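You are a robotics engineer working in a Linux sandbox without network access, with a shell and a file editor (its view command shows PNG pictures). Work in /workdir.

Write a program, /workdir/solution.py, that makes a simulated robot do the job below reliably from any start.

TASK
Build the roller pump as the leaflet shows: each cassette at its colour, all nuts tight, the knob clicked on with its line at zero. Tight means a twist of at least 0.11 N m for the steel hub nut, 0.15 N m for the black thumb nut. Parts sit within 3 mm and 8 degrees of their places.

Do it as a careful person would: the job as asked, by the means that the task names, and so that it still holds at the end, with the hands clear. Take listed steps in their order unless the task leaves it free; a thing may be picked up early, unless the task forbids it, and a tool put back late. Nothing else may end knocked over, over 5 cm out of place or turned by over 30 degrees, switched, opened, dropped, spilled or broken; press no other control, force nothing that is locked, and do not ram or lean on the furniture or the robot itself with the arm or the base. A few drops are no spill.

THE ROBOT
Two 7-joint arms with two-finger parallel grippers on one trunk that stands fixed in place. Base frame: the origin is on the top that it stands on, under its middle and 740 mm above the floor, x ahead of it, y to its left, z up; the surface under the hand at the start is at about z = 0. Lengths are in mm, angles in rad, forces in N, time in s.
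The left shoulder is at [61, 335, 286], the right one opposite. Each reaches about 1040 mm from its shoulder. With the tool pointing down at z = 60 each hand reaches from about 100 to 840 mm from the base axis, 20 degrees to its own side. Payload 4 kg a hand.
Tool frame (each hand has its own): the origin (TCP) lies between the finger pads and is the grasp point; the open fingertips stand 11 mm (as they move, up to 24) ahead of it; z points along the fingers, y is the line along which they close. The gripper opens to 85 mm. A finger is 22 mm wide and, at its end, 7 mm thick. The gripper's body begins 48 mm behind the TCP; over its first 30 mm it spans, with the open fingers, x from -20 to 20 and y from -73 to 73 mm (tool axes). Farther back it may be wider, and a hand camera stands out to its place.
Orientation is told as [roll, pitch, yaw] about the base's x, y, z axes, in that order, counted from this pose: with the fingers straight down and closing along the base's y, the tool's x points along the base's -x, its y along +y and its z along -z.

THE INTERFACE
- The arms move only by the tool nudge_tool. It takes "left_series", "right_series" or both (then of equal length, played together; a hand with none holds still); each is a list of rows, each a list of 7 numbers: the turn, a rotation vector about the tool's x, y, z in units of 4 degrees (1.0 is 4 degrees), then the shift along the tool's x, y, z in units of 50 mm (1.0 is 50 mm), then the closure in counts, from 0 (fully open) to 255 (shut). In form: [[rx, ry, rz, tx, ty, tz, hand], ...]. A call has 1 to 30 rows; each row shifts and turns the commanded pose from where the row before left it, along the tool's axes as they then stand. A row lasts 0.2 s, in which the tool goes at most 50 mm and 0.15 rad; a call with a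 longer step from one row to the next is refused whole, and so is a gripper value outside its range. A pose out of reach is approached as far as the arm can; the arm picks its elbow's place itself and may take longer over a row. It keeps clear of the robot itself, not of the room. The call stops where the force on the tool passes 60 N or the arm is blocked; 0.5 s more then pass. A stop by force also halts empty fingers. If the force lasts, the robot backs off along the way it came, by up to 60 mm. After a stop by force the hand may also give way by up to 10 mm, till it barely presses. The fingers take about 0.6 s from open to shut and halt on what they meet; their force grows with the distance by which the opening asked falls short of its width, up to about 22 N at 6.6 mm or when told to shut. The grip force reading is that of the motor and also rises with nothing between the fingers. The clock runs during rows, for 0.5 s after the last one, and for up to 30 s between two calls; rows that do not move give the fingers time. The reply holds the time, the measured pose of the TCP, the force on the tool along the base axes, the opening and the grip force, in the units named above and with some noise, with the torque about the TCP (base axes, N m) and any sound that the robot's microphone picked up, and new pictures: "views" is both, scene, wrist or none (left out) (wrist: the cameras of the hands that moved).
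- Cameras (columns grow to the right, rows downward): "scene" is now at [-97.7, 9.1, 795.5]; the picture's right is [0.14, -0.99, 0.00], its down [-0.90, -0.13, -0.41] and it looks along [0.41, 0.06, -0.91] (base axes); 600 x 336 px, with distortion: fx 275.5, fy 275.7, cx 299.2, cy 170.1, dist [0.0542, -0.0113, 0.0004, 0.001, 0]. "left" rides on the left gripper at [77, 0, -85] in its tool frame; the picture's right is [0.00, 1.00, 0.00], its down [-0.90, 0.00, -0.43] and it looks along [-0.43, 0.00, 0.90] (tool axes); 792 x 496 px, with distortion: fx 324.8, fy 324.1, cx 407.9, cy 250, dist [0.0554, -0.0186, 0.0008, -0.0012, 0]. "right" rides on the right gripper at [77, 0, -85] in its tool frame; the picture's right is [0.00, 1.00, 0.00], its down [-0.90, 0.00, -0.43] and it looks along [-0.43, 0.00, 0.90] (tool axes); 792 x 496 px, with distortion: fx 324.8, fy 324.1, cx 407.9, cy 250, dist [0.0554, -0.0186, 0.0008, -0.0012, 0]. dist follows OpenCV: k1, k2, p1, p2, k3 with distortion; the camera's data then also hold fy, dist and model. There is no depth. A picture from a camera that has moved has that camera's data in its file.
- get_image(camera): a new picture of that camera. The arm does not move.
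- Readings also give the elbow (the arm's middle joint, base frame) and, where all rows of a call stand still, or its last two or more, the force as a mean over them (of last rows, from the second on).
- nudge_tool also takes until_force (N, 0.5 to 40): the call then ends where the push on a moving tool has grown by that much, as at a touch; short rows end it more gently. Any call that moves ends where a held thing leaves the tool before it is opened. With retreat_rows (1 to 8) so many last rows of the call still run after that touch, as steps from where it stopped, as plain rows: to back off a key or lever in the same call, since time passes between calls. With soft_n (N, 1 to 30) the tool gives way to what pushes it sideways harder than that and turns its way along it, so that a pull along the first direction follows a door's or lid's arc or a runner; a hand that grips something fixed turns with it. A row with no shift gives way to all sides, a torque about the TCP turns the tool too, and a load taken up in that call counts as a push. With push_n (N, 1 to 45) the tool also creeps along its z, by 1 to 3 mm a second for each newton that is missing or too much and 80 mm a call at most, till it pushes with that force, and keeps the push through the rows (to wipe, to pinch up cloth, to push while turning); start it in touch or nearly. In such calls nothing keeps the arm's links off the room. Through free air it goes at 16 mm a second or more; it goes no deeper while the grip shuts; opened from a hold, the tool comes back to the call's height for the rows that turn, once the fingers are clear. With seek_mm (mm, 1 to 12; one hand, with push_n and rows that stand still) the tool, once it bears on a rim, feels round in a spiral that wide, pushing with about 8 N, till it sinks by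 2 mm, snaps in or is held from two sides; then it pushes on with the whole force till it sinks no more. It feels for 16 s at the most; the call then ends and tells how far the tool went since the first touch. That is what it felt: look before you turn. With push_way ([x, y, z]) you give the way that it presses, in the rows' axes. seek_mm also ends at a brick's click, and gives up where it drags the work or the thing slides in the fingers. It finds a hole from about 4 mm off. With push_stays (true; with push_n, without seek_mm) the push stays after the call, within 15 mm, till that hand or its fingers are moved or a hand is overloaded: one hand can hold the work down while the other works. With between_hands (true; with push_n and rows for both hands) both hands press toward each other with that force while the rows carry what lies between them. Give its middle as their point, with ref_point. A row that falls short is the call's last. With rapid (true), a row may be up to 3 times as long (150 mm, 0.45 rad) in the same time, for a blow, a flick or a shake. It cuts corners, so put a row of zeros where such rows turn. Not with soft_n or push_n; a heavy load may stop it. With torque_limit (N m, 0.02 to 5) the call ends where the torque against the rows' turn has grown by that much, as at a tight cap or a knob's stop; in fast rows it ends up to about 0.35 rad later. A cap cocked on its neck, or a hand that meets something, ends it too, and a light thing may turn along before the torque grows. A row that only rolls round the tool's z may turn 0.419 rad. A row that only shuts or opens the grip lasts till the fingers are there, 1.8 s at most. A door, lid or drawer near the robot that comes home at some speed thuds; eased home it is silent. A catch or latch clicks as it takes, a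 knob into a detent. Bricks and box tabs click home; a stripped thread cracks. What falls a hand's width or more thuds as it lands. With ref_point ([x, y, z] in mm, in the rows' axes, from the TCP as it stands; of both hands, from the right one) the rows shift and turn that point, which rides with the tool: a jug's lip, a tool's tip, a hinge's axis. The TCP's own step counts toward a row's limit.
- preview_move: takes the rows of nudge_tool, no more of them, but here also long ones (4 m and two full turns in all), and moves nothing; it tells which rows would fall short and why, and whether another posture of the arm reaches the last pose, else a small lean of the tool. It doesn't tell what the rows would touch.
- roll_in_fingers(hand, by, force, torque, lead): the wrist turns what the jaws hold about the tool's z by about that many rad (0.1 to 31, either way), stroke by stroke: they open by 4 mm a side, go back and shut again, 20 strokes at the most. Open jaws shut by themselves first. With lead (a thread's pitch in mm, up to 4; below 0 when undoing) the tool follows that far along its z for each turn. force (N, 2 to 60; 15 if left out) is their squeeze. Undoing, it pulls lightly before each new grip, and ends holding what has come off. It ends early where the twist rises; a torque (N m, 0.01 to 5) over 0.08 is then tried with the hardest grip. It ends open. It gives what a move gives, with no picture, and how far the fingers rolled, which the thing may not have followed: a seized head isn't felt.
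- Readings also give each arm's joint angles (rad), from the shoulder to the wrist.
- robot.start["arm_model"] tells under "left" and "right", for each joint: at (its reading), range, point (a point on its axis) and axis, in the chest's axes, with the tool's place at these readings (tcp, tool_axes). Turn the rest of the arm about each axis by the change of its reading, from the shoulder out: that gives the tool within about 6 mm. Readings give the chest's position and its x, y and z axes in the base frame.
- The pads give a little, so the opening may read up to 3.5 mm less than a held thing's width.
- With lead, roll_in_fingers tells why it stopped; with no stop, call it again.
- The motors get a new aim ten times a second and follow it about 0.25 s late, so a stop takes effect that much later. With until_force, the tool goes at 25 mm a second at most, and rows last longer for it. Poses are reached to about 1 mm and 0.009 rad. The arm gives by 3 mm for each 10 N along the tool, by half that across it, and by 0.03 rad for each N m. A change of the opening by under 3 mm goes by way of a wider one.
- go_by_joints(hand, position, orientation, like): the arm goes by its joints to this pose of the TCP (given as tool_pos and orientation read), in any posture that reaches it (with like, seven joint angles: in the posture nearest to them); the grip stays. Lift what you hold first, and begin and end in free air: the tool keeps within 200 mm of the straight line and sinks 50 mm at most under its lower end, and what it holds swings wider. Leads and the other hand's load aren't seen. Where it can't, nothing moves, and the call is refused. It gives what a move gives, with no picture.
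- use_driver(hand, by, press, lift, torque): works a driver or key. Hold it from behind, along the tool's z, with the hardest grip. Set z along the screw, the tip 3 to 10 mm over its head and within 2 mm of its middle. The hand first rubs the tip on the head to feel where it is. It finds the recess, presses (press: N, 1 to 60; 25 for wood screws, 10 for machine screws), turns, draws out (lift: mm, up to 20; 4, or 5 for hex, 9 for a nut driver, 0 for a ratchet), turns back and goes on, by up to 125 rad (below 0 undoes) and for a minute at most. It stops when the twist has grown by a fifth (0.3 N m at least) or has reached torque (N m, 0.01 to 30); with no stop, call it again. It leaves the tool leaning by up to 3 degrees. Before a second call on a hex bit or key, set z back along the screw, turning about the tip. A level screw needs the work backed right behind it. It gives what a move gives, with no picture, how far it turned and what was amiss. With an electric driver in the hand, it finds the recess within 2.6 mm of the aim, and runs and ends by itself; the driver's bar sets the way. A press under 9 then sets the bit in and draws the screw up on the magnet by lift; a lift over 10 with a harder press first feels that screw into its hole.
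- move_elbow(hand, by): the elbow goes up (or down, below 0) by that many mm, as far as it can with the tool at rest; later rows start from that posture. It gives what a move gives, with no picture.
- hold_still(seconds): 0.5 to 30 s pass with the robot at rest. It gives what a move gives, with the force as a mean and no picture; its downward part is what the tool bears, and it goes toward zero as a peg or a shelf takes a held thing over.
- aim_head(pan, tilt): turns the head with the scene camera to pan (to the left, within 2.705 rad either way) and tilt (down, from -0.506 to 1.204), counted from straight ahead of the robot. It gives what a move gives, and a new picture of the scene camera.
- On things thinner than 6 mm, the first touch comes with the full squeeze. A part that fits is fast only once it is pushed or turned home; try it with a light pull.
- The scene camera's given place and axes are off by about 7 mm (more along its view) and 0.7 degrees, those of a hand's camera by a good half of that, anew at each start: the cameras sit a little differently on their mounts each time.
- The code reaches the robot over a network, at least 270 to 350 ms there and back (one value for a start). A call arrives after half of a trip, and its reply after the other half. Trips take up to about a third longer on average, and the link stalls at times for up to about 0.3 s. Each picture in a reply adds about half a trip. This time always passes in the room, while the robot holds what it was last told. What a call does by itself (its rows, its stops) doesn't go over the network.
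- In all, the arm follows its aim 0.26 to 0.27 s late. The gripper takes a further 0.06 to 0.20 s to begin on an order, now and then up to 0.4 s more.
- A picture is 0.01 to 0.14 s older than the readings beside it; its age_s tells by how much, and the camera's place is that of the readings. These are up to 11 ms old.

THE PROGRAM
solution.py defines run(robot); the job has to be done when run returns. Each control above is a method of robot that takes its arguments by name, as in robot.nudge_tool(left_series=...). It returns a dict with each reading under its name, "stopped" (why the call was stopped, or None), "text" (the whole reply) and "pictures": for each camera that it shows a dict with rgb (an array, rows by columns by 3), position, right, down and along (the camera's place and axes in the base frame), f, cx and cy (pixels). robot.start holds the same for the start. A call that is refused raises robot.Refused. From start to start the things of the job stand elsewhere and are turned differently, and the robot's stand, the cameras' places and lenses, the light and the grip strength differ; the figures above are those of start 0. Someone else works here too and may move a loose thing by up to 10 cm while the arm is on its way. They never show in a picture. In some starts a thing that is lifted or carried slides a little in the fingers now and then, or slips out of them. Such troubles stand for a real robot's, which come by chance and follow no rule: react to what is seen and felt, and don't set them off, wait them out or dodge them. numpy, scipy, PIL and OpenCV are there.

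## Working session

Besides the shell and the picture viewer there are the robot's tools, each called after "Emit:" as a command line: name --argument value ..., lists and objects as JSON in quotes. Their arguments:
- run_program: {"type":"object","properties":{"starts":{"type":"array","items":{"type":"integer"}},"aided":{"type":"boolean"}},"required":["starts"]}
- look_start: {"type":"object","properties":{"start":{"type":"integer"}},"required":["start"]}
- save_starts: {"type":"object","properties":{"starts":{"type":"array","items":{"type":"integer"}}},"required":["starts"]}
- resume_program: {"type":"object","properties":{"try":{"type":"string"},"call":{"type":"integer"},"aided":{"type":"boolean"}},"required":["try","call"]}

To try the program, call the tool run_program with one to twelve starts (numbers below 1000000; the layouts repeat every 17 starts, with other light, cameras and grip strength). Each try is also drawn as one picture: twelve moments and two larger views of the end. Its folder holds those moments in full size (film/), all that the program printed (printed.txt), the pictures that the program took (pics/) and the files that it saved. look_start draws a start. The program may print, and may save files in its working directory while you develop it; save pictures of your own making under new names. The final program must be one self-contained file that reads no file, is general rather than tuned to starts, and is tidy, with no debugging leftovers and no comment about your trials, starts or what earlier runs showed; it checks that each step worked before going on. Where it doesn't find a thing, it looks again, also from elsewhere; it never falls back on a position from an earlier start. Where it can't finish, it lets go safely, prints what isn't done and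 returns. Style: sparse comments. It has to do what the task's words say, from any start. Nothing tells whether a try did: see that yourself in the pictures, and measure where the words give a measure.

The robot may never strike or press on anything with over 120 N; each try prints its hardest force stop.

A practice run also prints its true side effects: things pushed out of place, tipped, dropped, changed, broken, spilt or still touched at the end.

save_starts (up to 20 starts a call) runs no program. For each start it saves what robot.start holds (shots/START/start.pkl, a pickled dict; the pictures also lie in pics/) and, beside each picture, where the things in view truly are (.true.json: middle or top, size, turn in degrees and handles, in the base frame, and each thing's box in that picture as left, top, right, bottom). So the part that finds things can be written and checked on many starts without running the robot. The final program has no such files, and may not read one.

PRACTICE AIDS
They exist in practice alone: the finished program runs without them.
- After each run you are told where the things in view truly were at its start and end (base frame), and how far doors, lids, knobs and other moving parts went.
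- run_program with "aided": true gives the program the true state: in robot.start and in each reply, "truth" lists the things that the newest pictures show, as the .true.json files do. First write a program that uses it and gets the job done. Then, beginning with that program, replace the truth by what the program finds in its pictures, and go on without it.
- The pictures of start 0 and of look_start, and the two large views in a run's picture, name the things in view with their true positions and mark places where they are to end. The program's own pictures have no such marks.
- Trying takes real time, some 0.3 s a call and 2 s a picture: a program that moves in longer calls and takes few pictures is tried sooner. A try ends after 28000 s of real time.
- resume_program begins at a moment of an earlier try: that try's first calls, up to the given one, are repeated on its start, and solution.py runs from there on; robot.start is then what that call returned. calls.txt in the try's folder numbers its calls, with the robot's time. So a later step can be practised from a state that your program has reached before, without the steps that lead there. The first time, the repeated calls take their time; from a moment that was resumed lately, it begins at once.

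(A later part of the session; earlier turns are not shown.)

```bash
cd /workdir/dev; cp final_v1.py ../solution.py; cat p0_head.py p5_plan.py
```

```text
"""Builds the roller pump in the order of its leaflet."""
from contextlib import suppress
from copy import copy
from functools import cached_property
from itertools import accumulate, chain, islice, product

import cv2
import numpy as np
from scipy.spatial import cKDTree
from scipy.spatial.transform import Rotation

TAU = 2 * np.pi
UP = np.array([0.0, 0.0, 1.0])
FLIP = np.diag([-1.0, 1.0, -1.0])
UPPER_ARM, FOREARM, WRIST = 421.0, 314.5, 310.0
CAM_AT = np.array([77.0, 0.0, -85.0])
CAM_TILT = np.radians(25.5)
CAM_AXES = np.array([[0, 1, 0], [-np.cos(CAM_TILT), 0, -np.sin(CAM_TILT)],
                     [-np.sin(CAM_TILT), 0, np.cos(CAM_TILT)]]).T


# ---------------------------------------------------------------- geometry

def norm(v):
    return float(np.linalg.norm(v))


def turn(vector):
    return Rotation.from_rotvec(vector).as_matrix()


def turn_of(matrix):
    axis = (matrix - matrix.T)[[2, 0, 1], [1, 2, 0]] / 2
    sine = norm(axis)
    return np.arctan2(sine, (matrix.trace() - 1) / 2) * (axis / sine if sine else UP)


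def about_z(angle):
    c, s = np.cos(angle), np.sin(angle)
    return np.array([[c, -s, 0], [s, c, 0], [0, 0, 1.0]])


def wrap(angle, period=TAU):
    return (angle + period / 2) % period - period / 2


def attitude(yaw, lean=(0.0, 0.0)):
    """Tool axes: fingers down, turned by yaw, then leant about a level axis."""
    return turn([lean[0], lean[1], 0]) @ about_z(yaw) @ FLIP


def yaw_and_lean(axes):
    pivot = np.cross(-UP, axes[:, 2])
    lean = pivot * np.arctan2(norm(pivot), -axes[2, 2]) / max(norm(pivot), 1e-9)
    level = turn(-lean) @ axes @ FLIP
    return np.arctan2(level[1, 0], level[0, 0]), lean[:2]


def tip_reach(width):
    """How far the fingertips stand ahead of the TCP at this opening."""
    return 11.2 + 0.925 * (np.sqrt(57.15 ** 2 - (width / 2 - 4.9) ** 2) - 43.0)


class Pose:
    def __init__(self, pos, axes=None):
        self.pos = np.array(pos, float)
        self.axes = np.eye(3) if axes is None else axes

    @classmethod
    def level(cls, x, y, z, yaw):
        return cls([x, y, z], about_z(yaw))

    @property
    def yaw(self):
        return np.arctan2(self.axes[1, 0], self.axes[0, 0])

    def __mul__(self, other):
        return Pose(self.out(other.pos), self.axes @ other.axes)

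    def inverse(self):
        return Pose(-self.axes.T @ self.pos, self.axes.T)

    def out(self, points):
        return np.asarray(points, float) @ self.axes.T + self.pos

    def into(self, points):
        return (np.asarray(points, float) - self.pos) @ self.axes

    def raised(self, by):
        return Pose(self.pos + by * UP, self.axes)

    def lifted(self, z):
        return self.raised(max(0.0, z - self.pos[2]))

    def backed(self, by):
        return Pose(self.out([0, 0, -by]), self.axes)



# ---------------------------------------------------------------- planning

HOVER = 105.0
SPREAD = 13.0
RELEASE = 6.0
LEANS = np.radians([0, 12, -12, 24, -24, 36, -36, 48, -48])


class Grasp:
    """A way for a hand to take a part; tool is given in the part's frame."""

    def __init__(self, worth, arm, part, width, tool, landing=None):
        self.worth, self.arm, self.part, self.width, self.tool, self.landing = worth, arm, part, width, tool, landing

    @property
    def goal(self):
        return self.part.pose * self.tool


def best_first(grasps):
    return sorted(grasps, key=lambda grasp: -grasp.worth)


def up_to(bound, values):
    """The values as far as the first that reaches the bound."""
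    taken = []
    for value in values:
        taken.append(value)
        if value >= bound:
            break
    return taken


class Bench:
    """What is where, and which poses and ways are free."""

    def __init__(self, arms):
        self.arms = arms
        self.steps = leaflet_steps()
        self.seats = sum(self.steps, [])
        self.loose, self.failed, self.used = [], [], []
        self.table = self.drive = self.leaflet = self.rest = None
        self.walls = NOTHING
        self.rotor_turn = 0.0

    def other(self, arm):
        return self.arms[arm.side > 0]

    def place_of(self, seat):
        turned = self.rotor_turn if seat.kind in (ROTOR, ROLLER, PLATE) else 0.0
        return self.drive * Pose.level(0, 0, 0, turned) * seat.pose

    def open_seats(self, kind):
        return [seat for seat in self.seats if seat.kind is kind and not seat.filled]

    def mounted(self):
        return [Part(seat.kind, self.place_of(seat)) for seat in self.seats if seat.filled]

    # What is where

    def missing(self):
        """The kinds of which a part is neither on the drive nor known to lie somewhere."""
        return [kind for kind in KINDS if len(self.open_seats(kind)) > sum(p.kind.upright is kind for p in self.loose)]

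    def vacant(self, spot):
        points = np.vstack([*(part.points for part in self.loose), *(self.place_of(seat).pos for seat in self.seats)])
        return np.linalg.norm(points[:, :2] - spot[:2], axis=1).min() > 6

    def on_table(self, spot):
        return (np.all(np.abs(spot[:2] - self.table.mean(0)) < np.ptp(self.table, axis=0) / 2 - 32)
                and all(norm((spot - base)[:2]) > 61 for base in [0 * UP, *(arm.shoulder for arm in self.arms)]))

    def add(self, part):
        """Takes note of a part; if all of its kind were accounted for, the nearest is the one that has moved."""
        if part.kind.upright not in self.missing():
            self.loose.remove(min((p for p in self.loose if p.kind.upright is part.kind.upright),
                                  key=lambda p: norm(p.pose.pos - part.pose.pos)))
        self.loose.append(part)
        if part.kind is GUARD and abs(part.pose.pos[2] - GUARD.rest) < 0.1:
            if not self.rest or norm(part.pose.pos - self.rest.pos) > 35:
                self.rest = part.pose.raised(-GUARD.rest)

    def beside(self, part):
        """The loose parts that lie close to this one."""
        near = cKDTree(part.points[:, :2])
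        return [other for other in self.loose if other is not part and near.query(other.points[:, :2])[0].min() < 40]

    def chart(self, views):
        return Chart(views, self.screens(), self.table)

    def take_stock(self, views):
        """Adds the upright parts that the views show."""
        chart = self.chart(views)
        for kind in self.missing():
            for pose in search(chart, kind, 14):
                if self.vacant(pose.pos):
                    self.add(Part(kind, pose))
                if kind not in self.missing():
                    break

    def ledges(self):
        """Spots all over the deck and over the broad faces of what is mounted."""
        bodies = [(part.pose, part.kind.body) for part in self.mounted() if part.kind.radius > 20]
        for pose, body in [(self.drive, DRIVE_BODY), *bodies]:
            levels, counts = np.unique(-body[:, 2], return_counts=True)
            for x, y in 26 * np.unique(np.round(0.9 * body[:, :2] / 26), axis=0):
                yield pose.out([x, y, -levels[counts.argmax()]])

    def suspects(self, views, on_drive=False):
        """Missing parts that the views may show, as (match, part), the likeliest first."""
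        chart, found = self.chart(views), []
        for kind in self.missing():
            spots = (spot for spot in chart.spots(kind) if self.on_table(spot) and self.vacant(spot))
            for spot in self.ledges() if on_drive else islice(spots, 5):
                near = chart.best_views(kind, spot)
                if near:
                    reach = 13 if on_drive else 0.5 * kind.face_radius + 5
                    part, edges, colour = identify(near, kind, spot, chart.screens, reach)
                    if self.vacant(part.pose.pos):
                        found.append((edges * min(1, 0.5 + 5 * colour), part))
        return sorted(found, key=lambda suspect: -suspect[0])

    def obstacles(self, arm, without=None):
        """Points on everything that this arm must keep off, but for one part."""
        points = [TRUNK_BODY, self.walls, arm.column, self.other(arm).column, self.other(arm).parked_links()]
        fixed = [(self.drive, DRIVE_BODY), (self.rest, REST_BODY),
                 (self.leaflet, LEAFLET_BODY) if self.leaflet else (Pose([0, 0, 0]), UNSEEN_BODY)]
        points += [pose.out(body) for pose, body in fixed if pose]
        return np.vstack(points + [part.points for part in self.loose + self.mounted() if part is not without])

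    def screens(self):
        """Boxes round the big things that can hide a part."""
        boxes = [(Pose([0, 0, 22]), [50, 50, 24]), (Pose([-10, 0, 105]), [92, 26, 20]),
                 (Pose([-35, 0, 370]), [40, 24, 330])]
        boxes += [(Pose.level(*arm.shoulder[:2], 170, yaw), [47, 28, 175])
                  for arm in self.arms for yaw in (0, TAU / 6, TAU / 3)]
        if self.drive:
            boxes.append((self.drive * Pose([-17, 0, -30]), [76, 81, 31]))
        if self.leaflet:
            boxes += [(self.leaflet * Pose([80, 0, 131], turn([0, np.pi / 6, 0])), [6, 213, 158]),
                      (self.leaflet * Pose([98, 0, 10]), [100, 213, 14])]
        return boxes

    def mounted_screens(self):
        boxes = [(part.pose, part.kind.body[np.abs(part.kind.body[:, 1]) <= 28])
                 for part in self.mounted() if part.kind is not GUARD]
        return [(pose * Pose((body.min(0) + body.max(0)) / 2), np.ptp(body, axis=0) / 2) for pose, body in boxes]

    # Where a hand can go

    def blind(self, arm, part, tool):
        """The share of the part's top that the camera cannot see from this pose."""
        eye = (tool * arm.camera.mount).pos
        return hidden(eye, part.pose.out(part.kind.top), self.screens()).mean()

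    def viewpoints(self, part, first):
        """Poses for a near look at a part, each from another side, as (arm, pose)."""
        found = []
        for arm in self.arms:
            points = self.obstacles(arm)
            for yaw, lean, back in product(AROUND[::2], (0, 0.35, -0.35, 0.7), (95, 190)):
                tool = Pose(part.pose.pos, attitude(yaw) @ turn([0, lean, 0])).backed(back + part.kind.height)
                roll = abs(arm.twist(tool) - np.pi)
                if arm.spare_reach(tool) > 10 and roll < 2.4 and clearance(tool, 85, points) > 25:
                    cost = (30 * self.blind(arm, part, tool) + 6 * abs(lean) + back / 25 + 0.7 * roll
                            + 4 * (arm is not first) + 5 * (arm.bends(tool)[0] < 0.03))
                    found.append((cost, arm, tool))
        sides = []
        for _, arm, tool in sorted(found, key=lambda option: option[0]):
            side = (tool * arm.camera.mount).pos - part.pose.pos
            if all(side @ other < 0.87 * norm(side) for other in sides):
                sides.append(side / norm(side))
                yield arm, tool

    def room(self, arm, tool, width, spread, points):
        """How well the hand fits at a pose and on its way there; below 0 it does not."""
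        roll, hover = abs(arm.twist(tool) - np.pi), tool.backed(HOVER)
        margins = [min(map(arm.spare_reach, (tool, hover, hover.lifted(195)))) / 2, (np.pi - 0.5 - roll) * 25]
        points = points[np.linalg.norm(points[:, :2] - tool.pos[:2], axis=1) < 420]
        for back, opening in ((0, width + spread), (0, width), (45, width + spread), (HOVER, width + spread)):
            if min(margins) < 0:
                break
            margins.append(clearance(tool.backed(back), opening, points) - 2)
        return min(*margins, 15) - 0.2 * roll * (min(margins) > 1)

    def feasible(self, part, ways):
        """Those of the ways (worth, width, tool, landing) that a hand has room for, as grasps."""
        grasps = []
        for arm in self.arms:
            points = self.obstacles(arm, part)
            for worth, width, tool, landing in ways:
                goal = part.pose * tool
                room = self.room(arm, goal, width, SPREAD, points)
                failures = sum(norm(goal.pos - bad.pos) < 8 and norm(goal.axes - bad.axes) < 0.45
                               for bad in self.failed)
                if room >= 0 and failures < 2:
                    blind = sum(self.blind(arm, part, goal.backed(back)) for back in (20, HOVER))
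                    worth += min(room, 10) + 0.1 * room - 4 * blind - 8 * failures - norm(goal.pos - arm.shoulder) / 150
                    grasps.append(Grasp(worth, arm, part, width, tool, landing))
        return best_first(grasps)

    def seating(self, arm, seat, width, tool):
        """The room at a seat, and the part's pose there that gives the most."""
        points, place = self.obstacles(arm), self.place_of(seat)
        turns = np.arange(0, TAU - 0.01, seat.kind.period or TAU / 24)
        if not seat.kind.period:
            turns = turns - yaw_and_lean(tool.axes)[0]
        rooms = [self.room(arm, place * Pose.level(0, 0, 0, t) * tool, width, RELEASE, points) for t in turns]
        return max(rooms), place * Pose.level(0, 0, 0, turns[np.argmax(rooms)])

    def mountings(self, part):
        """Grasps with which an upright part can also be put on its seat."""
        kind, seat = part.kind, self.open_seats(part.kind)[0]
        ways = [(-3 * rank, grip.width, grip.tool(turned), None)
                for rank, grip in enumerate(kind.grips[:2 if kind is GUARD else 1]) for turned in grip.turns]
        grasps, rooms = [], {}
        for grasp in self.feasible(part, ways):
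            key = grasp.arm, round(yaw_and_lean(grasp.tool.axes)[0] % kind.period, 2) if kind.period else 0
            if key not in rooms:
                rooms[key] = self.seating(grasp.arm, seat, grasp.width, grasp.tool)[0]
            if rooms[key] >= 0:
                grasp.worth += min(rooms[key], 6)
                grasps.append(grasp)
        return best_first(grasps)

    def rightings(self, part):
        """Grasps with which a part that has tipped over, or a sheet that lies aslant, can be set down better."""
        lie, roll = part.kind, np.arcsin(part.pose.axes[2, 1])
        if lie not in KINDS:
            ways = [(worth, lie.width, Pose.level(0, 0, 0, yaw) * tool, lie.landing(by, -about_z(yaw)[:, 1]))
                    for yaw in lie.yaws[::2] for worth, tool, by in lie.righting_grasps]
            return self.feasible(part, ways)
        if abs(roll) < 0.05:
            return []
        low_edge = Pose([0, -np.sign(roll) * lie.waist[0] / 2, 0])
        steeper = low_edge * Pose([0, 0, 0], turn([-0.7 * roll, 0, 0])) * low_edge.inverse()
        ways = [(-abs(grip.x) / 20, grip.width, steeper * grip.tool(turned).raised(1.5), lie.landing(roll, (1, 0, 0)))
                for grip in lie.grips[1:] for turned in grip.turns]
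        return self.feasible(part, ways)

    def movings(self, part):
        """Any grasps, also with a leaning hand, with which a part can be taken elsewhere."""
        kind, ways = part.kind, []
        for (rank, grip), yaw, lean in product(enumerate(kind.grips), kind.yaws[:12:2], LEANS):
            for turned in np.add(grip.turns, yaw):
                worth = -6 * abs(lean) - 3 * bool(rank)
                ways.append((worth, grip.width, grip.tool(turned, lean), None))
                if 0 < abs(lean) < 0.7 and kind.radius < 20:
                    ways.append((worth - 8, grip.width, grip.flush(turned, lean, kind.body), None))
        return self.feasible(part, ways)

    def supposing(self, part, pose, grasps):
        """What grasps a part would allow if it lay in another pose."""
        part.pose, pose = pose, part.pose
        found, part.pose = grasps(part), pose
        return found

    def slidings(self, part):
        """Ways to slide a hemmed-in part with shut fingers to where it can be gripped, as (arm, pose, shift)."""
        top = np.array([*part.pose.out(part.kind.middle)[:2], part.points[:, 2].max()])
        points = {arm: self.obstacles(arm, part) for arm in self.arms}
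        near = cKDTree(points[self.arms[0]])

        def gaps(shift):
            return near.query(part.points + shift)[0]

        shifts = [length * about_z(angle)[0] for length in (50, 100, 150, 200) for angle in steps(0, TAU, 0.1)]
        shifts = [shift for shift in shifts if self.on_table(top + shift) and all(
            np.mean(gaps(t * shift) < 5) < np.mean(gaps(0) < 5) + 0.03 for t in steps(0, 1, 10 / norm(shift)))]
        for shift in sorted(shifts, key=lambda shift: norm(shift) / 15 - np.minimum(gaps(shift), 30).mean())[:40:2]:
            if self.supposing(part, Pose(part.pose.pos + shift, part.pose.axes), self.movings):
                for lean, arm, yaw in product(LEANS[:5], self.arms, AROUND[::2]):
                    tool = Pose(top, attitude(yaw) @ turn([0, lean, 0])).backed(tip_reach(0))
                    way = (Pose(tool.pos + t * shift, tool.axes) for t in steps(0, 1, 0.25))
                    if all(self.room(arm, pose, 0, 0, points[arm]) > 2 for pose in way):
                        yield arm, tool, shift

    def free_places(self, grasp):
        """Poses in which a part held so can be set down, the nearest first."""
        part, landing = grasp.part, grasp.landing or Pose([0, 0, 0])
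        tips = (landing * grasp.tool).out([[x, 0, tip_reach(grasp.width)] for x in (-11, 11)])
        landing = landing.raised(max(0.0, 1.3 - tips[:, 2].min()))
        points = self.obstacles(grasp.arm, part)
        low = points[points[:, 2] < 200, :2]
        spots = level_grid(self.table.mean(0), np.ptp(self.table, axis=0) / 2 - 200, 25)[..., :2].reshape(-1, 2)
        for spot in sorted(spots, key=lambda s: norm(s - part.pose.pos[:2])):
            if (275 < min(norm(spot - arm.shoulder[:2]) for arm in self.arms) < 600
                    and all(norm(spot - old) > 70 for kind, old in self.used if kind is part.kind)
                    and np.linalg.norm(low - spot, axis=1).min() > part.kind.radius + 45):
                for turned in np.radians([0, 30, -30, 60, -60, 90, -90, 135, -135, 180]):
                    pose = Pose.level(*spot, 0, part.pose.yaw + turned) * landing
                    if self.room(grasp.arm, pose * grasp.tool, grasp.width, SPREAD, points) > 7:
                        yield pose

    def handy_places(self, grasp):
        """Free places from which the part could be mounted or turned over, the nearest first."""
        part, pose = grasp.part, grasp.part.pose
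        onward = self.mountings if part.kind in KINDS else self.rightings
        for place in islice(self.free_places(grasp), 0, 90, 3):
            if (norm(place.pos - pose.pos) + 100 * norm(place.axes - pose.axes) > 20
                    and self.supposing(part, Pose.level(*place.pos[:2], 0, place.yaw), onward)):
                yield place

    def route(self, arm, goal, without=None):
        """The stops of the easiest way to goal, and its risk: under 1 it is good, over 2 it is not free."""
        points, start = self.obstacles(arm, without), arm.pose
        room, load = cKDTree(points), arm.load.kind.radius if arm.load else 0.0
        if clearance(goal, 0, points) < 1:
            return [goal], np.inf
        need = min(22, *(clearance(pose, arm.width, points, load) - 3 for pose in (start, goal)))
        ways = [[goal]] + [[start.lifted(z), goal.lifted(z), goal] for z in (195, 260, 350)]
        for z, azimuth, radius in product((195, 350), range(-100, 101, 25), (270, 350, 430)):
            via = arm.at(azimuth, radius, z, np.degrees(arm.twist(start) + arm.twist(goal)) / 2)
            ways.append([start.lifted(z), via, goal.lifted(z), goal])
        given, best, weighed = arm.linkage.strain(arm.joints, room), ([goal], np.inf), 0
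        for way in sorted(ways, key=lambda w: sum(norm(a.pos - b.pos) for a, b in zip([start] + w, w))):
            way = [b for a, b in zip([start] + way, way) if norm(a.pos - b.pos) > 1 or b is goal]
            poses, bound = arm.track(way, step=30), min(best[1], 2)
            hand = up_to(bound, (max(0, 2 * (need - clearance(pose, arm.width, points, load)) / max(1, need - 4),
                                     -(arm.spare_reach(pose) + 6) / 9) for pose in poses))
            if hand[-1] >= bound:
                continue
            strains = (arm.linkage.strain(joints, room) for joints, _ in arm.linkage.foresee(arm.joints, poses))
            links = up_to(bound, (strain * (strain > given + 0.1) for strain in strains))
            weighed += 1
            if links[-1] < bound:
                best = way, max(hand + links)
            if best[1] < min(1, max(hand[-1], links[-1]) + 0.03) and best[0] is way or best[1] < 2 and weighed > 7:
                break
        return best

    def can_carry(self, grasp, place):
        """Whether the arm has good ways to a part, from there to a place, and home again."""
        goal, room = place * grasp.tool, cKDTree(self.obstacles(grasp.arm, grasp.part))
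        legs = [(None, grasp.goal.backed(HOVER), grasp.goal, grasp.goal.raised(12).backed(HOVER - 12)),
                (grasp.part, goal.raised(90), goal, goal.backed(45).raised(60)), (None, grasp.arm.parking)]
        for roughly in (True, False):
            arm = copy(grasp.arm)
            arm.width = grasp.width + SPREAD
            for load, first, *onward in legs[bool(arm.load):]:
                arm.load = load
                way, risk = ([first], 0) if roughly else self.route(arm, first, load)
                arm.suppose(way)
                if risk >= 1 or any(arm.linkage.strain(joints, room) >= 1 for joints in arm.suppose(onward)):
                    return False
        return True
```

```bash
cd /workdir/dev; sed -n 1,300p p6_job.py
```

```text
# ---------------------------------------------------------------- the job

# Places to look from, for the left and the right hand: azimuth, radius and twist.
LOOKOUTS = ([(-10, 420, 30), (-55, 320, 180), (0, 320, 180)],
            [(-10, 400, 30), (-45, 320, 180), (10, 320, 180), (55, 320, 180)])
MORE_LOOKOUTS = ([(-40, 330, 100), (-40, 330, 260), (-72, 320, 130), (20, 320, 200)],
                 [(40, 330, 260), (40, 330, 100), (72, 320, 230), (-30, 330, 260), (-80, 320, 180)])
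# Turns at which to try a plate that bears on the pins.
TWISTS = np.outer(0.04 * np.arange(1, 7), [1, -1]).ravel()
TRIES = 8


class Job:
    def __init__(self, robot):
        self.robot = robot
        self.arms = [Arm(robot, 'left'), Arm(robot, 'right')]
        self.bench = Bench(self.arms)
        self.last_arm = self.arms[0]
        self.begun, self.inspected = None, []
        self.search_due = self.drive_lost = False

    def build(self):
        self.persist(self.survey)
        checkpoint(self, 'surveyed')  #D
        for step in self.bench.steps:
            while not all(seat.filled for seat in step):
                self.persist(self.mount, step)
                checkpoint(self, 'seat %d' % (sum(s.filled for s in self.bench.seats) - 1))  #D

    def persist(self, action, *arguments):
        for _ in range(TRIES):
            try:
                return action(*arguments)
            except (Trouble, self.robot.Refused) as trouble:
                print(f'Trying again: {trouble}')
                report(self)  #D
                self.search_due = True
                self.get_clear(self.last_arm)
        raise Stuck('too many tries')

    def get_clear(self, arm):
        """Lifts a hand clear of the work, with its load if it still has it."""
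        arm.play(arm.still(2))
        if arm.width < 5:
            arm.load = None
        if not arm.load:
            arm.jaws(arm.width + RELEASE)
        if arm.pose.pos[2] < 190:
            points = self.bench.obstacles(arm)
            ways = [arm.pose.raised] if arm.load else [arm.pose.raised, arm.pose.backed]
            out = max(ways, key=lambda way: min(clearance(way(by), arm.width, points) for by in (20, 40, 60)))(60)
            arm.play(arm.rows(arm.track([out, out.lifted(150)], 20)))

    def withdraw(self):
        """Sets down what a hand still holds, and takes both hands out of the way."""
        for arm in self.last_arm, self.bench.other(self.last_arm):
            for action in (self.set_down, self.lower_and_open, self.park):
                try:
                    if arm.load or action == self.park:
                        action(arm)
                except (Trouble, self.robot.Refused) as trouble:
                    print(f'While letting go: {trouble}')
                    self.get_clear(arm)

    def lower_and_open(self, arm):
        arm.feel(arm.pose.raised(-arm.pose.pos[2]), 4, step=10)
        self.release(arm)
        self.get_clear(arm)

    # Moving and looking

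    def travel(self, arm, goal):
        self.last_arm = arm
        way, risk = self.bench.route(arm, goal)
        if risk > 0.5: dbg('risk', risk, arm.joints)  #D
        if risk >= 2:
            raise Trouble(f'no free way for the {arm.name} hand')
        arm.move(*way, step=35 if arm.load else 45)

    def park(self, arm):
        if not arm.parked:
            if not arm.load:
                arm.aim_jaws(85)
            self.travel(arm, arm.parking)
            self.limber(arm)

    def limber(self, arm):
        """Takes an arm out of a wound or swung posture."""
        if arm.wound and not arm.load:
            self.travel(arm, arm.parking)
            if arm.wound:
                arm.unwind()
                dbg('unwound', arm.joints, arm.pose.pos)  #D
        if arm.linkage.swing(arm.joints) > Linkage.SLIGHT_SWING:
            arm.lift_elbow()

    def go(self, arm, goal):
        self.park(self.bench.other(arm))
        self.travel(arm, goal)

    def lookouts(self, table):
        return [(arm, arm.at(azimuth, radius, 315, twist))
                for arm, rows in zip(self.arms, table) for azimuth, radius, twist in rows]

    def look_from(self, places):
        for arm, pose in places:
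            try:
                arm.aim_jaws(85)
                self.go(arm, pose)
            except Trouble as trouble:
                print(f'No look from there: {trouble}')
                self.get_clear(self.last_arm)
                continue
            yield arm.look()

    def look_at(self, part, count):
        return list(islice(self.look_from(islice(self.bench.viewpoints(part, self.last_arm), count + 2)), count))

    def survey(self):
        bench = self.bench
        for arm in self.arms:
            if arm.pose.pos[2] < 315:
                arm.move(arm.pose.lifted(325))
            self.limber(arm)
        views = list(self.look_from(self.lookouts(LOOKOUTS)))
        more = self.look_from(self.lookouts(MORE_LOOKOUTS))
        while True:
            bench.leaflet, bench.drive = None, find_drive(views)
            bench.table = find_table(views, bench.screens())
            bench.leaflet = bench.drive and find_leaflet(bench.chart(views))
            if bench.leaflet:
                break
            views.append(next(more, None))
            if not views[-1]:
                raise Trouble('the drive or the leaflet is not in sight')
        bench.walls = walls(bench.table)
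        views += self.calibrate(views)
        rough, bench.leaflet = bench.leaflet, None
        bench.leaflet = find_leaflet(bench.chart(views)) or rough
        bench.take_stock(views)
        while bench.missing() and (view := next(more, None)):
            dbg('still missing', [kind.name for kind in bench.missing()])  #D
            views.append(view)
            bench.take_stock(views)

    def calibrate(self, far):
        """Finds the drive's pose and the cameras' errors on their mounts from near views of its marks; gives these."""
        bench, near = self.bench, []
        middle = Pose(bench.drive.out([-2, 0, 0]), attitude(0))
        for arm, twist in product(self.arms[::-1], np.radians([250, 160, 70])):
            axes = attitude(arm.azimuth(middle) - twist)
            self.go(arm, Pose(middle.pos - axes @ [-40, 0, 92], axes))
            near.append(arm.look())

        def pose_in(x, view):
            error = x[3:9] if view.camera is self.arms[0].camera else x[9:]
            return (view.tool * camera_mount(error)).inverse() * bench.drive * Pose.level(x[0], x[1], 0, x[2])

        # Only far views tell a camera's roll from the drive's turn.
        x = np.zeros(15)
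        for views, roll, reaches in ((near, 0.002, [24, 16, 14, 8, 4, 2, 2]), (near + far, 0.01, [9, 6, 4, 3, 2, 2])):
            x, share = fit_outline(views, lambda eye: MARK_OUTLINE, pose_in, np.zeros(15),
                                   [5, 5, 0.03, *[6, 6, 6, 0.01, 0.01, roll] * 2], reaches, x)
            dbg('calibrated', x, share)  #D
            if share < 0.65:
                raise Trouble('the drive does not show where it was')
        for arm, error in zip(self.arms, x[3:].reshape(2, 6)):
            arm.camera.mount = camera_mount(error)
        bench.drive = bench.drive * Pose.level(x[0], x[1], 0, x[2])
        return near

    def find_drive_again(self):
        for view in self.look_from(self.lookouts(LOOKOUTS) + self.lookouts(MORE_LOOKOUTS)):
            rough = find_drive([view])
            if rough:
                pose, share = fit_level([view], lambda eye: MARK_OUTLINE, rough)
                if share > 0.45:
                    self.bench.drive, self.drive_lost = pose, False
                    return
        raise Trouble('the drive is not in sight')

    def inspect(self, guess):
        """Looks from two sides at a place where a part may lie, and takes note of how it does."""
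        bench, kind = self.bench, guess.kind.upright
        views, screens = self.look_at(guess, 2), bench.screens()
        if not views:
            return
        floor = guess.points[:, 2].min()
        spot = np.array([*guess.pose.pos[:2], floor * (floor > DECK / 2)])
        self.inspected.append(spot)
        rivals = [k for k in LOOK_ALIKES if bench.open_seats(k)] if kind in LOOK_ALIKES else [kind]
        fits = [identify(views, rival, spot, screens, 5 + kind.face_radius / 2) for rival in rivals]
        worth = [edges * colour ** 0.25 * (1.2 if part.kind.upright is kind else 1) for part, edges, colour in fits]
        part, edges, colour = fits[np.argmax(worth)]
        there = edges > 0.3 and colour > 0.03
        if part.kind in KINDS:
            part.pose, sharp, colour = locate(views, part.kind, part.pose, screens, 2)
            there = sharp > 0.85 * part.kind.sure and colour > 0.1
            dbg('  upright', sharp, colour)  #D
        dbg('inspected', kind.name, part.kind.name, part.kind.upright.lies.index(part.kind), part.pose.pos, np.degrees(part.pose.yaw), edges, colour, there)  #D
        if there and bench.vacant(part.pose.pos):
            bench.add(part)

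    def suspects(self):
        """Where missing parts seem to lie, seen from round the hand, from over the drive and from all round."""
        bench, arm, views = self.bench, self.last_arm, []
        below = Pose([*arm.pose.pos[:2], 250], attitude(0))
        near = [Pose(below.pos, attitude(arm.azimuth(below) - twist)) * Pose([20, 0, 0])
                for twist in np.radians([180, 270, 90])]
        near = [(arm, pose) for pose in near
                if arm.spare_reach(pose) > 0 and clearance(pose, 85, bench.obstacles(arm)) > 20]
        wide = sorted(self.lookouts(LOOKOUTS), key=lambda place: place[0] is not arm)
        rounds = [near, wide, self.lookouts(MORE_LOOKOUTS)]
        rounds.insert(1 if norm((below.pos - bench.drive.pos)[:2]) < 160 else 2, None)
        for places in rounds:
            if places is None:
                over = self.look_at(Part(ROTOR, bench.drive.raised(POST_TOP)), 2)
                yield from (part for match, part in bench.suspects(over, on_drive=True)[:3] if match > 0.25)
                continue
            for view in self.look_from(places):
                views.append(view)
                yield from (part for match, part in bench.suspects(views)[:2] if match > 0.3)
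        yield from (part for _, part in bench.suspects(views)[:4])

    def find_missing(self, patience):
        """Inspects the likely places, but none that has had that many looks already."""
        self.search_due, earlier = False, len(self.inspected)
        for part in self.suspects():
            looks = [norm((part.pose.pos - spot)[:2]) < 8 for spot in self.inspected]
            if part.kind.upright in self.bench.missing() and sum(looks) < patience and not any(looks[earlier:]):
                dbg('suspect', part.kind.name, part.pose.pos)  #D
                self.inspect(part)
                if not self.bench.missing():
                    break

    # Taking and setting down

    def sight(self, arm, part, close):
        """Corrects the pose of a loose part by a new picture."""
        view, screens, kind = arm.look(), self.bench.screens(), part.kind
        if self.bench.blind(arm, part, view.tool) > 0.5:
            return
        if close:
            pose, share = fit_level([view], kind.outline, part.pose, screens)
            there = share > (0.5 if kind in KINDS else 0.3)
            dbg('close', pose.pos - part.pose.pos, np.degrees(pose.yaw - part.pose.yaw), share)  #D
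        else:
            pose, edges, colour = locate([view], kind, part.pose, screens, 6)
            there = edges > 0.85 * kind.sure and (colour > 0.05 or kind not in KINDS)
            dbg('sight', pose.pos - part.pose.pos, np.degrees(pose.yaw - part.pose.yaw), edges, colour)  #D
        if not there:
            self.bench.loose.remove(part)
            raise Trouble(f'the {kind.name} is not where it was')
        change, part.pose = part.pose.inverse() * pose, pose
        if norm(change.pos) > 5 or abs(change.yaw) > 0.2:
            raise Trouble(f'the {kind.name} does not lie as it seemed to')

    def pick(self, grasp):
        arm, part, name = grasp.arm, grasp.part, grasp.part.kind.name
        dbg('pick', name, part.kind.upright.lies.index(part.kind), part.pose.pos, arm.name, grasp.worth, grasp.width, np.degrees(yaw_and_lean(grasp.goal.axes)[1]), np.degrees(arm.twist(grasp.goal)))  #D
        self.bench.failed.append(grasp.goal)  # until the part is in the hand
        arm.aim_jaws(grasp.width + SPREAD)
        self.go(arm, grasp.goal.backed(HOVER))
        self.sight(arm, part, close=False)
        nearest = grasp.tool.into(part.kind.body)[:, 2].min()
        arm.move(grasp.goal.backed(tip_reach(grasp.width) - nearest + 9))
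        self.sight(arm, part, close=True)
        if arm.feel(grasp.goal, 6, step=5):
            raise Trouble(f'the fingers met something at the {name}')
        arm.settle(grasp.goal, 0.8, 2)
        arm.jaws(0)
        self.bench.loose.remove(part)
        view = arm.look()
        dbg('shut', arm.width, arm.pose.into(grasp.goal.pos), arm.force)  #D
        if abs(arm.width - grasp.width) > 3.5:
            arm.jaws(grasp.width + SPREAD)
            raise Trouble(f'the {name} was not gripped')
        self.bench.failed.pop()
        arm.load = Load(part, view)
        lifted = arm.pose.raised(12 if arm.pose.axes[2, 2] < -0.6 else 50)
        arm.move(lifted, lifted.backed(HOVER - 12), step=25)

    def set_down(self, arm, place=None):
        """Puts the load at a place, or at the nearest free one, and takes note of how it lies then."""
        load = arm.load
        if not place:
            held = Grasp(0, arm, Part(load.kind, arm.pose * load.pose), load.width, load.pose.inverse())
            places = chain(self.bench.handy_places(held), islice(self.bench.free_places(held), 0, 60, 3))
            place = next((place for place in places if self.bench.can_carry(held, place)), None)
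            if not place:
                raise Trouble(f'no free place for the {load.kind.name}')
        self.go(arm, (place * load.pose.inverse()).raised(90))
        arm.move((place * load.pose.inverse()).raised(25))
        sure = load.kind in KINDS and load.follow(arm.look()) != 'unclear'
        goal = place * load.pose.inverse()
        arm.move(goal.raised(10))
        arm.feel(goal.raised(-6), 3, step=2)
        dbg('set down', place.pos, arm.pose.pos - goal.pos, arm.force)  #D
```

```bash
cd /workdir/dev; sed -n 300,570p p6_job.py
```

```text
        dbg('set down', place.pos, arm.pose.pos - goal.pos, arm.force)  #D
        part = Part(load.kind, Pose.level(*(arm.pose * load.pose).out(load.kind.middle)[:2], 0, place.yaw))
        part.pose = part.pose * Pose(-load.kind.middle * [1, 1, 0])
        sure = sure and abs(arm.pose.pos[2] - goal.pos[2]) < 3
        self.bench.used.append((load.kind, place.pos[:2]))
        arm.jaws(load.width + SPREAD)
        arm.load = None
        arm.move(arm.pose.backed(45), arm.pose.backed(45).raised(60), step=25)
        if sure:
            self.bench.add(part)
        else:
            self.search_due = True
            self.inspect(part)

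    def bring_out(self, part):
        """Turns a tipped part over, or takes an awkward one to where it is handier; tells whether it could."""
        bench = self.bench
        for grasp in chain(bench.rightings(part)[:16], islice(bench.movings(part), 20)):
            places = (islice(bench.free_places(grasp), 0, 45, 3) if grasp.landing
                      else islice(bench.handy_places(grasp), 3))
            for place in places:
                if bench.can_carry(grasp, place):
                    self.pick(grasp)
                    self.set_down(grasp.arm, place)
                    return True
        return False

    def slide_out(self, part):
        """Draws a part that no hand can grip along the table; tells whether it could."""
        for arm, tool, shift in islice(self.bench.slidings(part), 20):
            if self.bench.route(arm, tool.backed(HOVER))[1] < 1:
                dbg('slide', part.kind.name, arm.name, tool.pos, shift)  #D
                arm.aim_jaws(0)
                self.go(arm, tool.backed(HOVER))
                arm.move(tool.raised(10), step=25)
                self.bench.loose.remove(part)
                if arm.feel(tool.raised(-12), 3, step=2):
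                    arm.play(arm.rows(arm.track([Pose(arm.pose.pos + shift, arm.pose.axes)], 5)), push_n=5)
                dbg('slid', arm.pose.pos - tool.pos, arm.force)  #D
                arm.move(arm.pose.backed(HOVER), step=25)
                self.search_due = True
                self.inspect(Part(part.kind, Pose(part.pose.pos + shift, part.pose.axes)))
                return True
        return False

    def parts_for(self, kinds):
        bench = self.bench
        for patience in (2, 4, 0):
            parts = [part for part in bench.loose if part.kind.upright in kinds]
            if parts and not (self.search_due and bench.missing()):
                return parts
            if patience:
                self.find_missing(patience)
        raise Stuck(f'no {kinds[0].name} is to be found')

    def fetch(self, step):
        """Takes a part for one of a step's open seats; gives the hand and the seat."""
        bench, kinds = self.bench, [seat.kind for seat in step if not seat.filled]
        for _ in range(TRIES):
            parts = self.parts_for(kinds)
            self.limber(self.last_arm)
            upright = [part for part in parts if part.kind in kinds]
            for grasp in best_first(grasp for part in upright for grasp in bench.mountings(part)[:3]):
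                seat = bench.open_seats(grasp.part.kind)[0]
                if bench.can_carry(grasp, bench.seating(grasp.arm, seat, grasp.width, grasp.tool)[1]):
                    self.pick(grasp)
                    return grasp.arm, seat
            if not any(chain(map(self.bring_out, parts + bench.beside(parts[0])), map(self.slide_out, parts))):
                break
        raise Trouble(f'no hand can take the {kinds[0].name}')

    # Fitting

    def find_seats(self, view):
        """Corrects the poses of the drive and its rotor by a picture."""
        bench = self.bench
        pose, share = fit_level([view], lambda eye: MARK_OUTLINE, bench.drive, bench.mounted_screens(), 1.5)
        dbg('drive', (bench.drive.inverse() * pose).pos, np.degrees(pose.yaw), share)  #D
        if share < 0.3:
            self.drive_lost = True
            raise Trouble('the drive is not where it was')
        bench.drive = pose
        rotor, rollers, plate = bench.steps[:3]
        if rotor[0].filled and not plate[0].filled:
            place = bench.place_of(rotor[0])
            turned, share = fit_outline([view], lambda eye: filled_rotor_outline(eye, [s.filled for s in rollers]),
                                        lambda x, v: v.eye.inverse() * place * Pose.level(x[0], x[1], 0, x[2]),
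                                        np.zeros(3), [0.7, 0.7, 0.05], (4, 3, 2, 1.5))
            dbg('rotor', turned[:2], np.degrees(bench.rotor_turn + turned[2]), share)  #D
            if share > 0.4:
                bench.rotor_turn += turned[2]

    def seat_pose(self, arm, seat, width, tool):
        """The pose that a part held so is to have on its seat."""
        room, place = self.bench.seating(arm, seat, width, tool)
        if room < -1.5:
            raise Trouble(f'the {seat.kind.name} cannot be fitted as it is held')
        return place

    def line_up(self, arm, seat, place):
        """Brings the load to rest just over its post; gives the tool's pose with the load seated."""
        for _ in range(4):
            goal = place * arm.load.pose.inverse()
            arm.move(goal.raised(seat.entry + 12))
            arm.move(goal.raised(seat.entry + 3))
            arm.settle(goal.raised(seat.entry + 3))
            if arm.load.follow(arm.look()) == 'steady':
                return goal
            arm.move(arm.pose.raised(10))
        raise Trouble(f'the {seat.kind.name} does not sit steadily in the fingers')

    def push_home(self, arm, goal):
        """Lowers the load over its post; tells whether it came down on its seat."""
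        def height():
            return arm.pose.pos[2] - goal.pos[2]

        if not arm.feel(goal.raised(3), 6, step=3):
            arm.feel(goal.raised(-4), 4, step=1)
        dbg('felt', arm.pose.pos - goal.pos, arm.force)  #D
        if height() > 1.5:
            arm.play(arm.still(8), push_n=9)
            dbg('pushed {}', arm.pose.pos - goal.pos, arm.force)  #D
        for angle in TWISTS:
            if arm.load.kind is PLATE and 1.5 < height() < 6:
                arm.move(Pose(goal.pos + 8 * UP, about_z(angle) @ goal.axes))
                arm.play(arm.still(8), push_n=7)
                dbg('twisted', angle, arm.pose.pos - goal.pos, arm.force)  #D
        if height() > 1.5:
            arm.play(arm.still(2), push_n=9, seek_mm=3)
            dbg('pushed {seek}', arm.pose.pos - goal.pos, arm.force)  #D
        return -3.5 < height() < 1.5 and norm((arm.pose.pos - goal.pos)[:2]) < 3

    def start_thread(self, arm, seat, goal):
        """Sets a nut on its post and gives it a quarter turn under a light push."""
        if not arm.feel(goal.raised(seat.entry - 5), 4, step=1.5):
            return False
        dbg('felt', arm.pose.pos - goal.pos, arm.force)  #D
        post, start, arm.load = self.bench.place_of(seat), arm.pose, None
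        turning = [post * Pose.level(0, 0, 0, -0.14 * k) * post.inverse() * start for k in range(1, 13)]
        arm.play(arm.rows(turning), push_n=4)
        dbg('started', arm.pose.pos - goal.pos, arm.force)  #D
        return True

    def release(self, arm):
        arm.jaws(arm.width + RELEASE + 2 * (arm.width > 18))
        arm.load = None

    def put_on(self, arm, seat):
        load, arm.heard = arm.load, ''
        above = max(seat.entry, POST_TOP - seat.pose.pos[2]) + 28
        self.go(arm, (self.seat_pose(arm, seat, load.width, load.pose.inverse()) * load.pose.inverse()).raised(above))
        self.begun = arm, seat
        for _ in range(3):
            view = arm.look()
            if load.follow(view) == 'unclear':
                raise Trouble(f'the {seat.kind.name} does not show well in the fingers')
            self.find_seats(view)
            goal = self.line_up(arm, seat, self.seat_pose(arm, seat, load.width, load.pose.inverse()))
            if self.start_thread(arm, seat, goal) if seat.torque else self.push_home(arm, goal):
                self.release(arm)
                return
            arm.move(arm.pose.lifted(goal.pos[2] + above), step=15)
        raise Trouble(f'the {seat.kind.name} does not go on')

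    def tighten(self, arm, seat, rise):
        """Turns a nut that stands this high over its seat until the twist rises."""
        post = self.bench.place_of(seat).raised(rise)
        arm.settle(Pose(post.pos, about_z(yaw_and_lean(arm.pose.axes)[0])) * seat.kind.grips[0].tool(0), 0.6, 3)
        for _ in range(4):
            arm.note(self.robot.roll_in_fingers(hand=arm.name, by=2 * TAU, force=15, torque=seat.torque, lead=1.0))
            arm.aim_jaws(arm.width)
            dbg('rolled', arm.pose.pos - post.pos, arm.force, arm.width)  #D
            if 'torque asked for' in (arm.reply['stopped'] or ''):
                return
            if arm.reply['stopped']:
                break
        raise Trouble(f'the {seat.kind.name} does not get tight')

    def click_on(self, arm, seat):
        """Presses on the knob with shut fingers unless it has been heard to catch."""
        top = self.bench.place_of(seat).pos + (KNOB.height + tip_reach(0)) * UP
        for force in (8, 14, 20, None):
            if arm.heard.rfind('snap') > arm.heard.rfind('pop'):
                return
            if not force:
                raise Trouble('the knob does not click')
            arm.jaws(0)
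            arm.move(Pose(top + 10 * UP, attitude(yaw_and_lean(arm.pose.axes)[0])))
            arm.feel(arm.pose.raised(-20), force, step=1)
            dbg('pressed', arm.pose.pos - top, arm.force, arm.heard)  #D
            arm.move(arm.pose.raised(80))

    def on_post(self, views, seat, strictness):
        """The pose in which the views show a part on a seat's post, or None; its height shows only in several."""
        place = self.bench.place_of(seat)
        rises, within = ((0, 3.5, 7), 2.5) if len(views) > 1 else ((0,), 1.5)
        found = [locate(views, seat.kind, place.raised(rise), [], 1.5) for rise in rises]
        dbg('on post', *[((place.inverse() * p).pos, round(np.degrees((place.inverse() * p).yaw), 1), round(e, 2)) for p, e, _ in found])  #D
        pose, edges, _ = max(found, key=lambda fit: fit[1] - 0.04 * norm((fit[0].pos - place.pos) * [1, 1, 0.1]))
        return pose if edges > strictness * seat.kind.sure and norm((pose.pos - place.pos)[:2]) < within else None

    def sits_well(self, seat, pose):
        miss = pose and self.bench.place_of(seat).inverse() * pose
        return pose and miss.pos[2] < 3 and abs(wrap(miss.yaw, seat.kind.period or TAU)) < 0.12

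    def take_up_again(self):
        """After a mishap at a seat: the hand and the seat if the missing part is on a post, and how high."""
        bench, (arm, begun) = self.bench, self.begun
        if begun.kind in bench.missing():
            views = self.look_at(Part(begun.kind, bench.place_of(begun)), 2)
            for seat in bench.open_seats(begun.kind):
                pose = views and self.on_post(views, seat, 0.85)
                if pose and (seat.torque or self.sits_well(seat, pose)):
                    return arm, seat, pose.pos[2] - bench.place_of(seat).pos[2]
                if pose:
                    bench.add(Part(seat.kind, pose))
                    break
        self.begun = None
        return None

    def mount(self, step):
        """Fills one of a step's open seats."""
        bench = self.bench
        for arm in self.arms:
            if arm.load:
                self.set_down(arm)
        if self.drive_lost:
            self.find_drive_again()
        again = self.begun and self.take_up_again()
        if again:
            arm, seat, rise = again
            grip = seat.kind.grips[0]
            tool = grip.tool(grip.turns[0])
            goal = self.seat_pose(arm, seat, grip.width, tool).raised(rise) * tool
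            arm.aim_jaws(grip.width + SPREAD)
            self.go(arm, goal.raised(90))
            if seat.torque and arm.feel(goal, 6, step=10):
                raise Trouble(f'the fingers met something at the {seat.kind.name}')
        else:
            arm, seat = self.fetch(step)
            self.put_on(arm, seat)
            rise = seat.entry - 0.5
        if seat.torque:
            self.tighten(arm, seat, rise)
        if seat.torque or not again:
            arm.move(arm.pose.raised(90))
        if seat.kind is KNOB:
            self.click_on(arm, seat)
        views = [arm.look()]
        if not self.sits_well(seat, self.on_post(views, seat, 0.6)):
            views += self.look_at(Part(seat.kind, bench.place_of(seat)), 2)
            if not self.sits_well(seat, self.on_post(views, seat, 0.6)):
                raise Trouble(f'the {seat.kind.name} does not sit well')
        seat.filled, self.begun = True, None


def run(robot):
    job = Job(robot)
    try:
        job.build()
    except (Stuck, robot.Refused) as reason:
        print(f'Cannot go on: {reason}')
    finally:
        job.withdraw()
    undone = [seat.kind.name for seat in job.bench.seats if not seat.filled]
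    print(f"Not fitted, or not tight: {', '.join(undone)}" if undone else 'The pump is built.')
```

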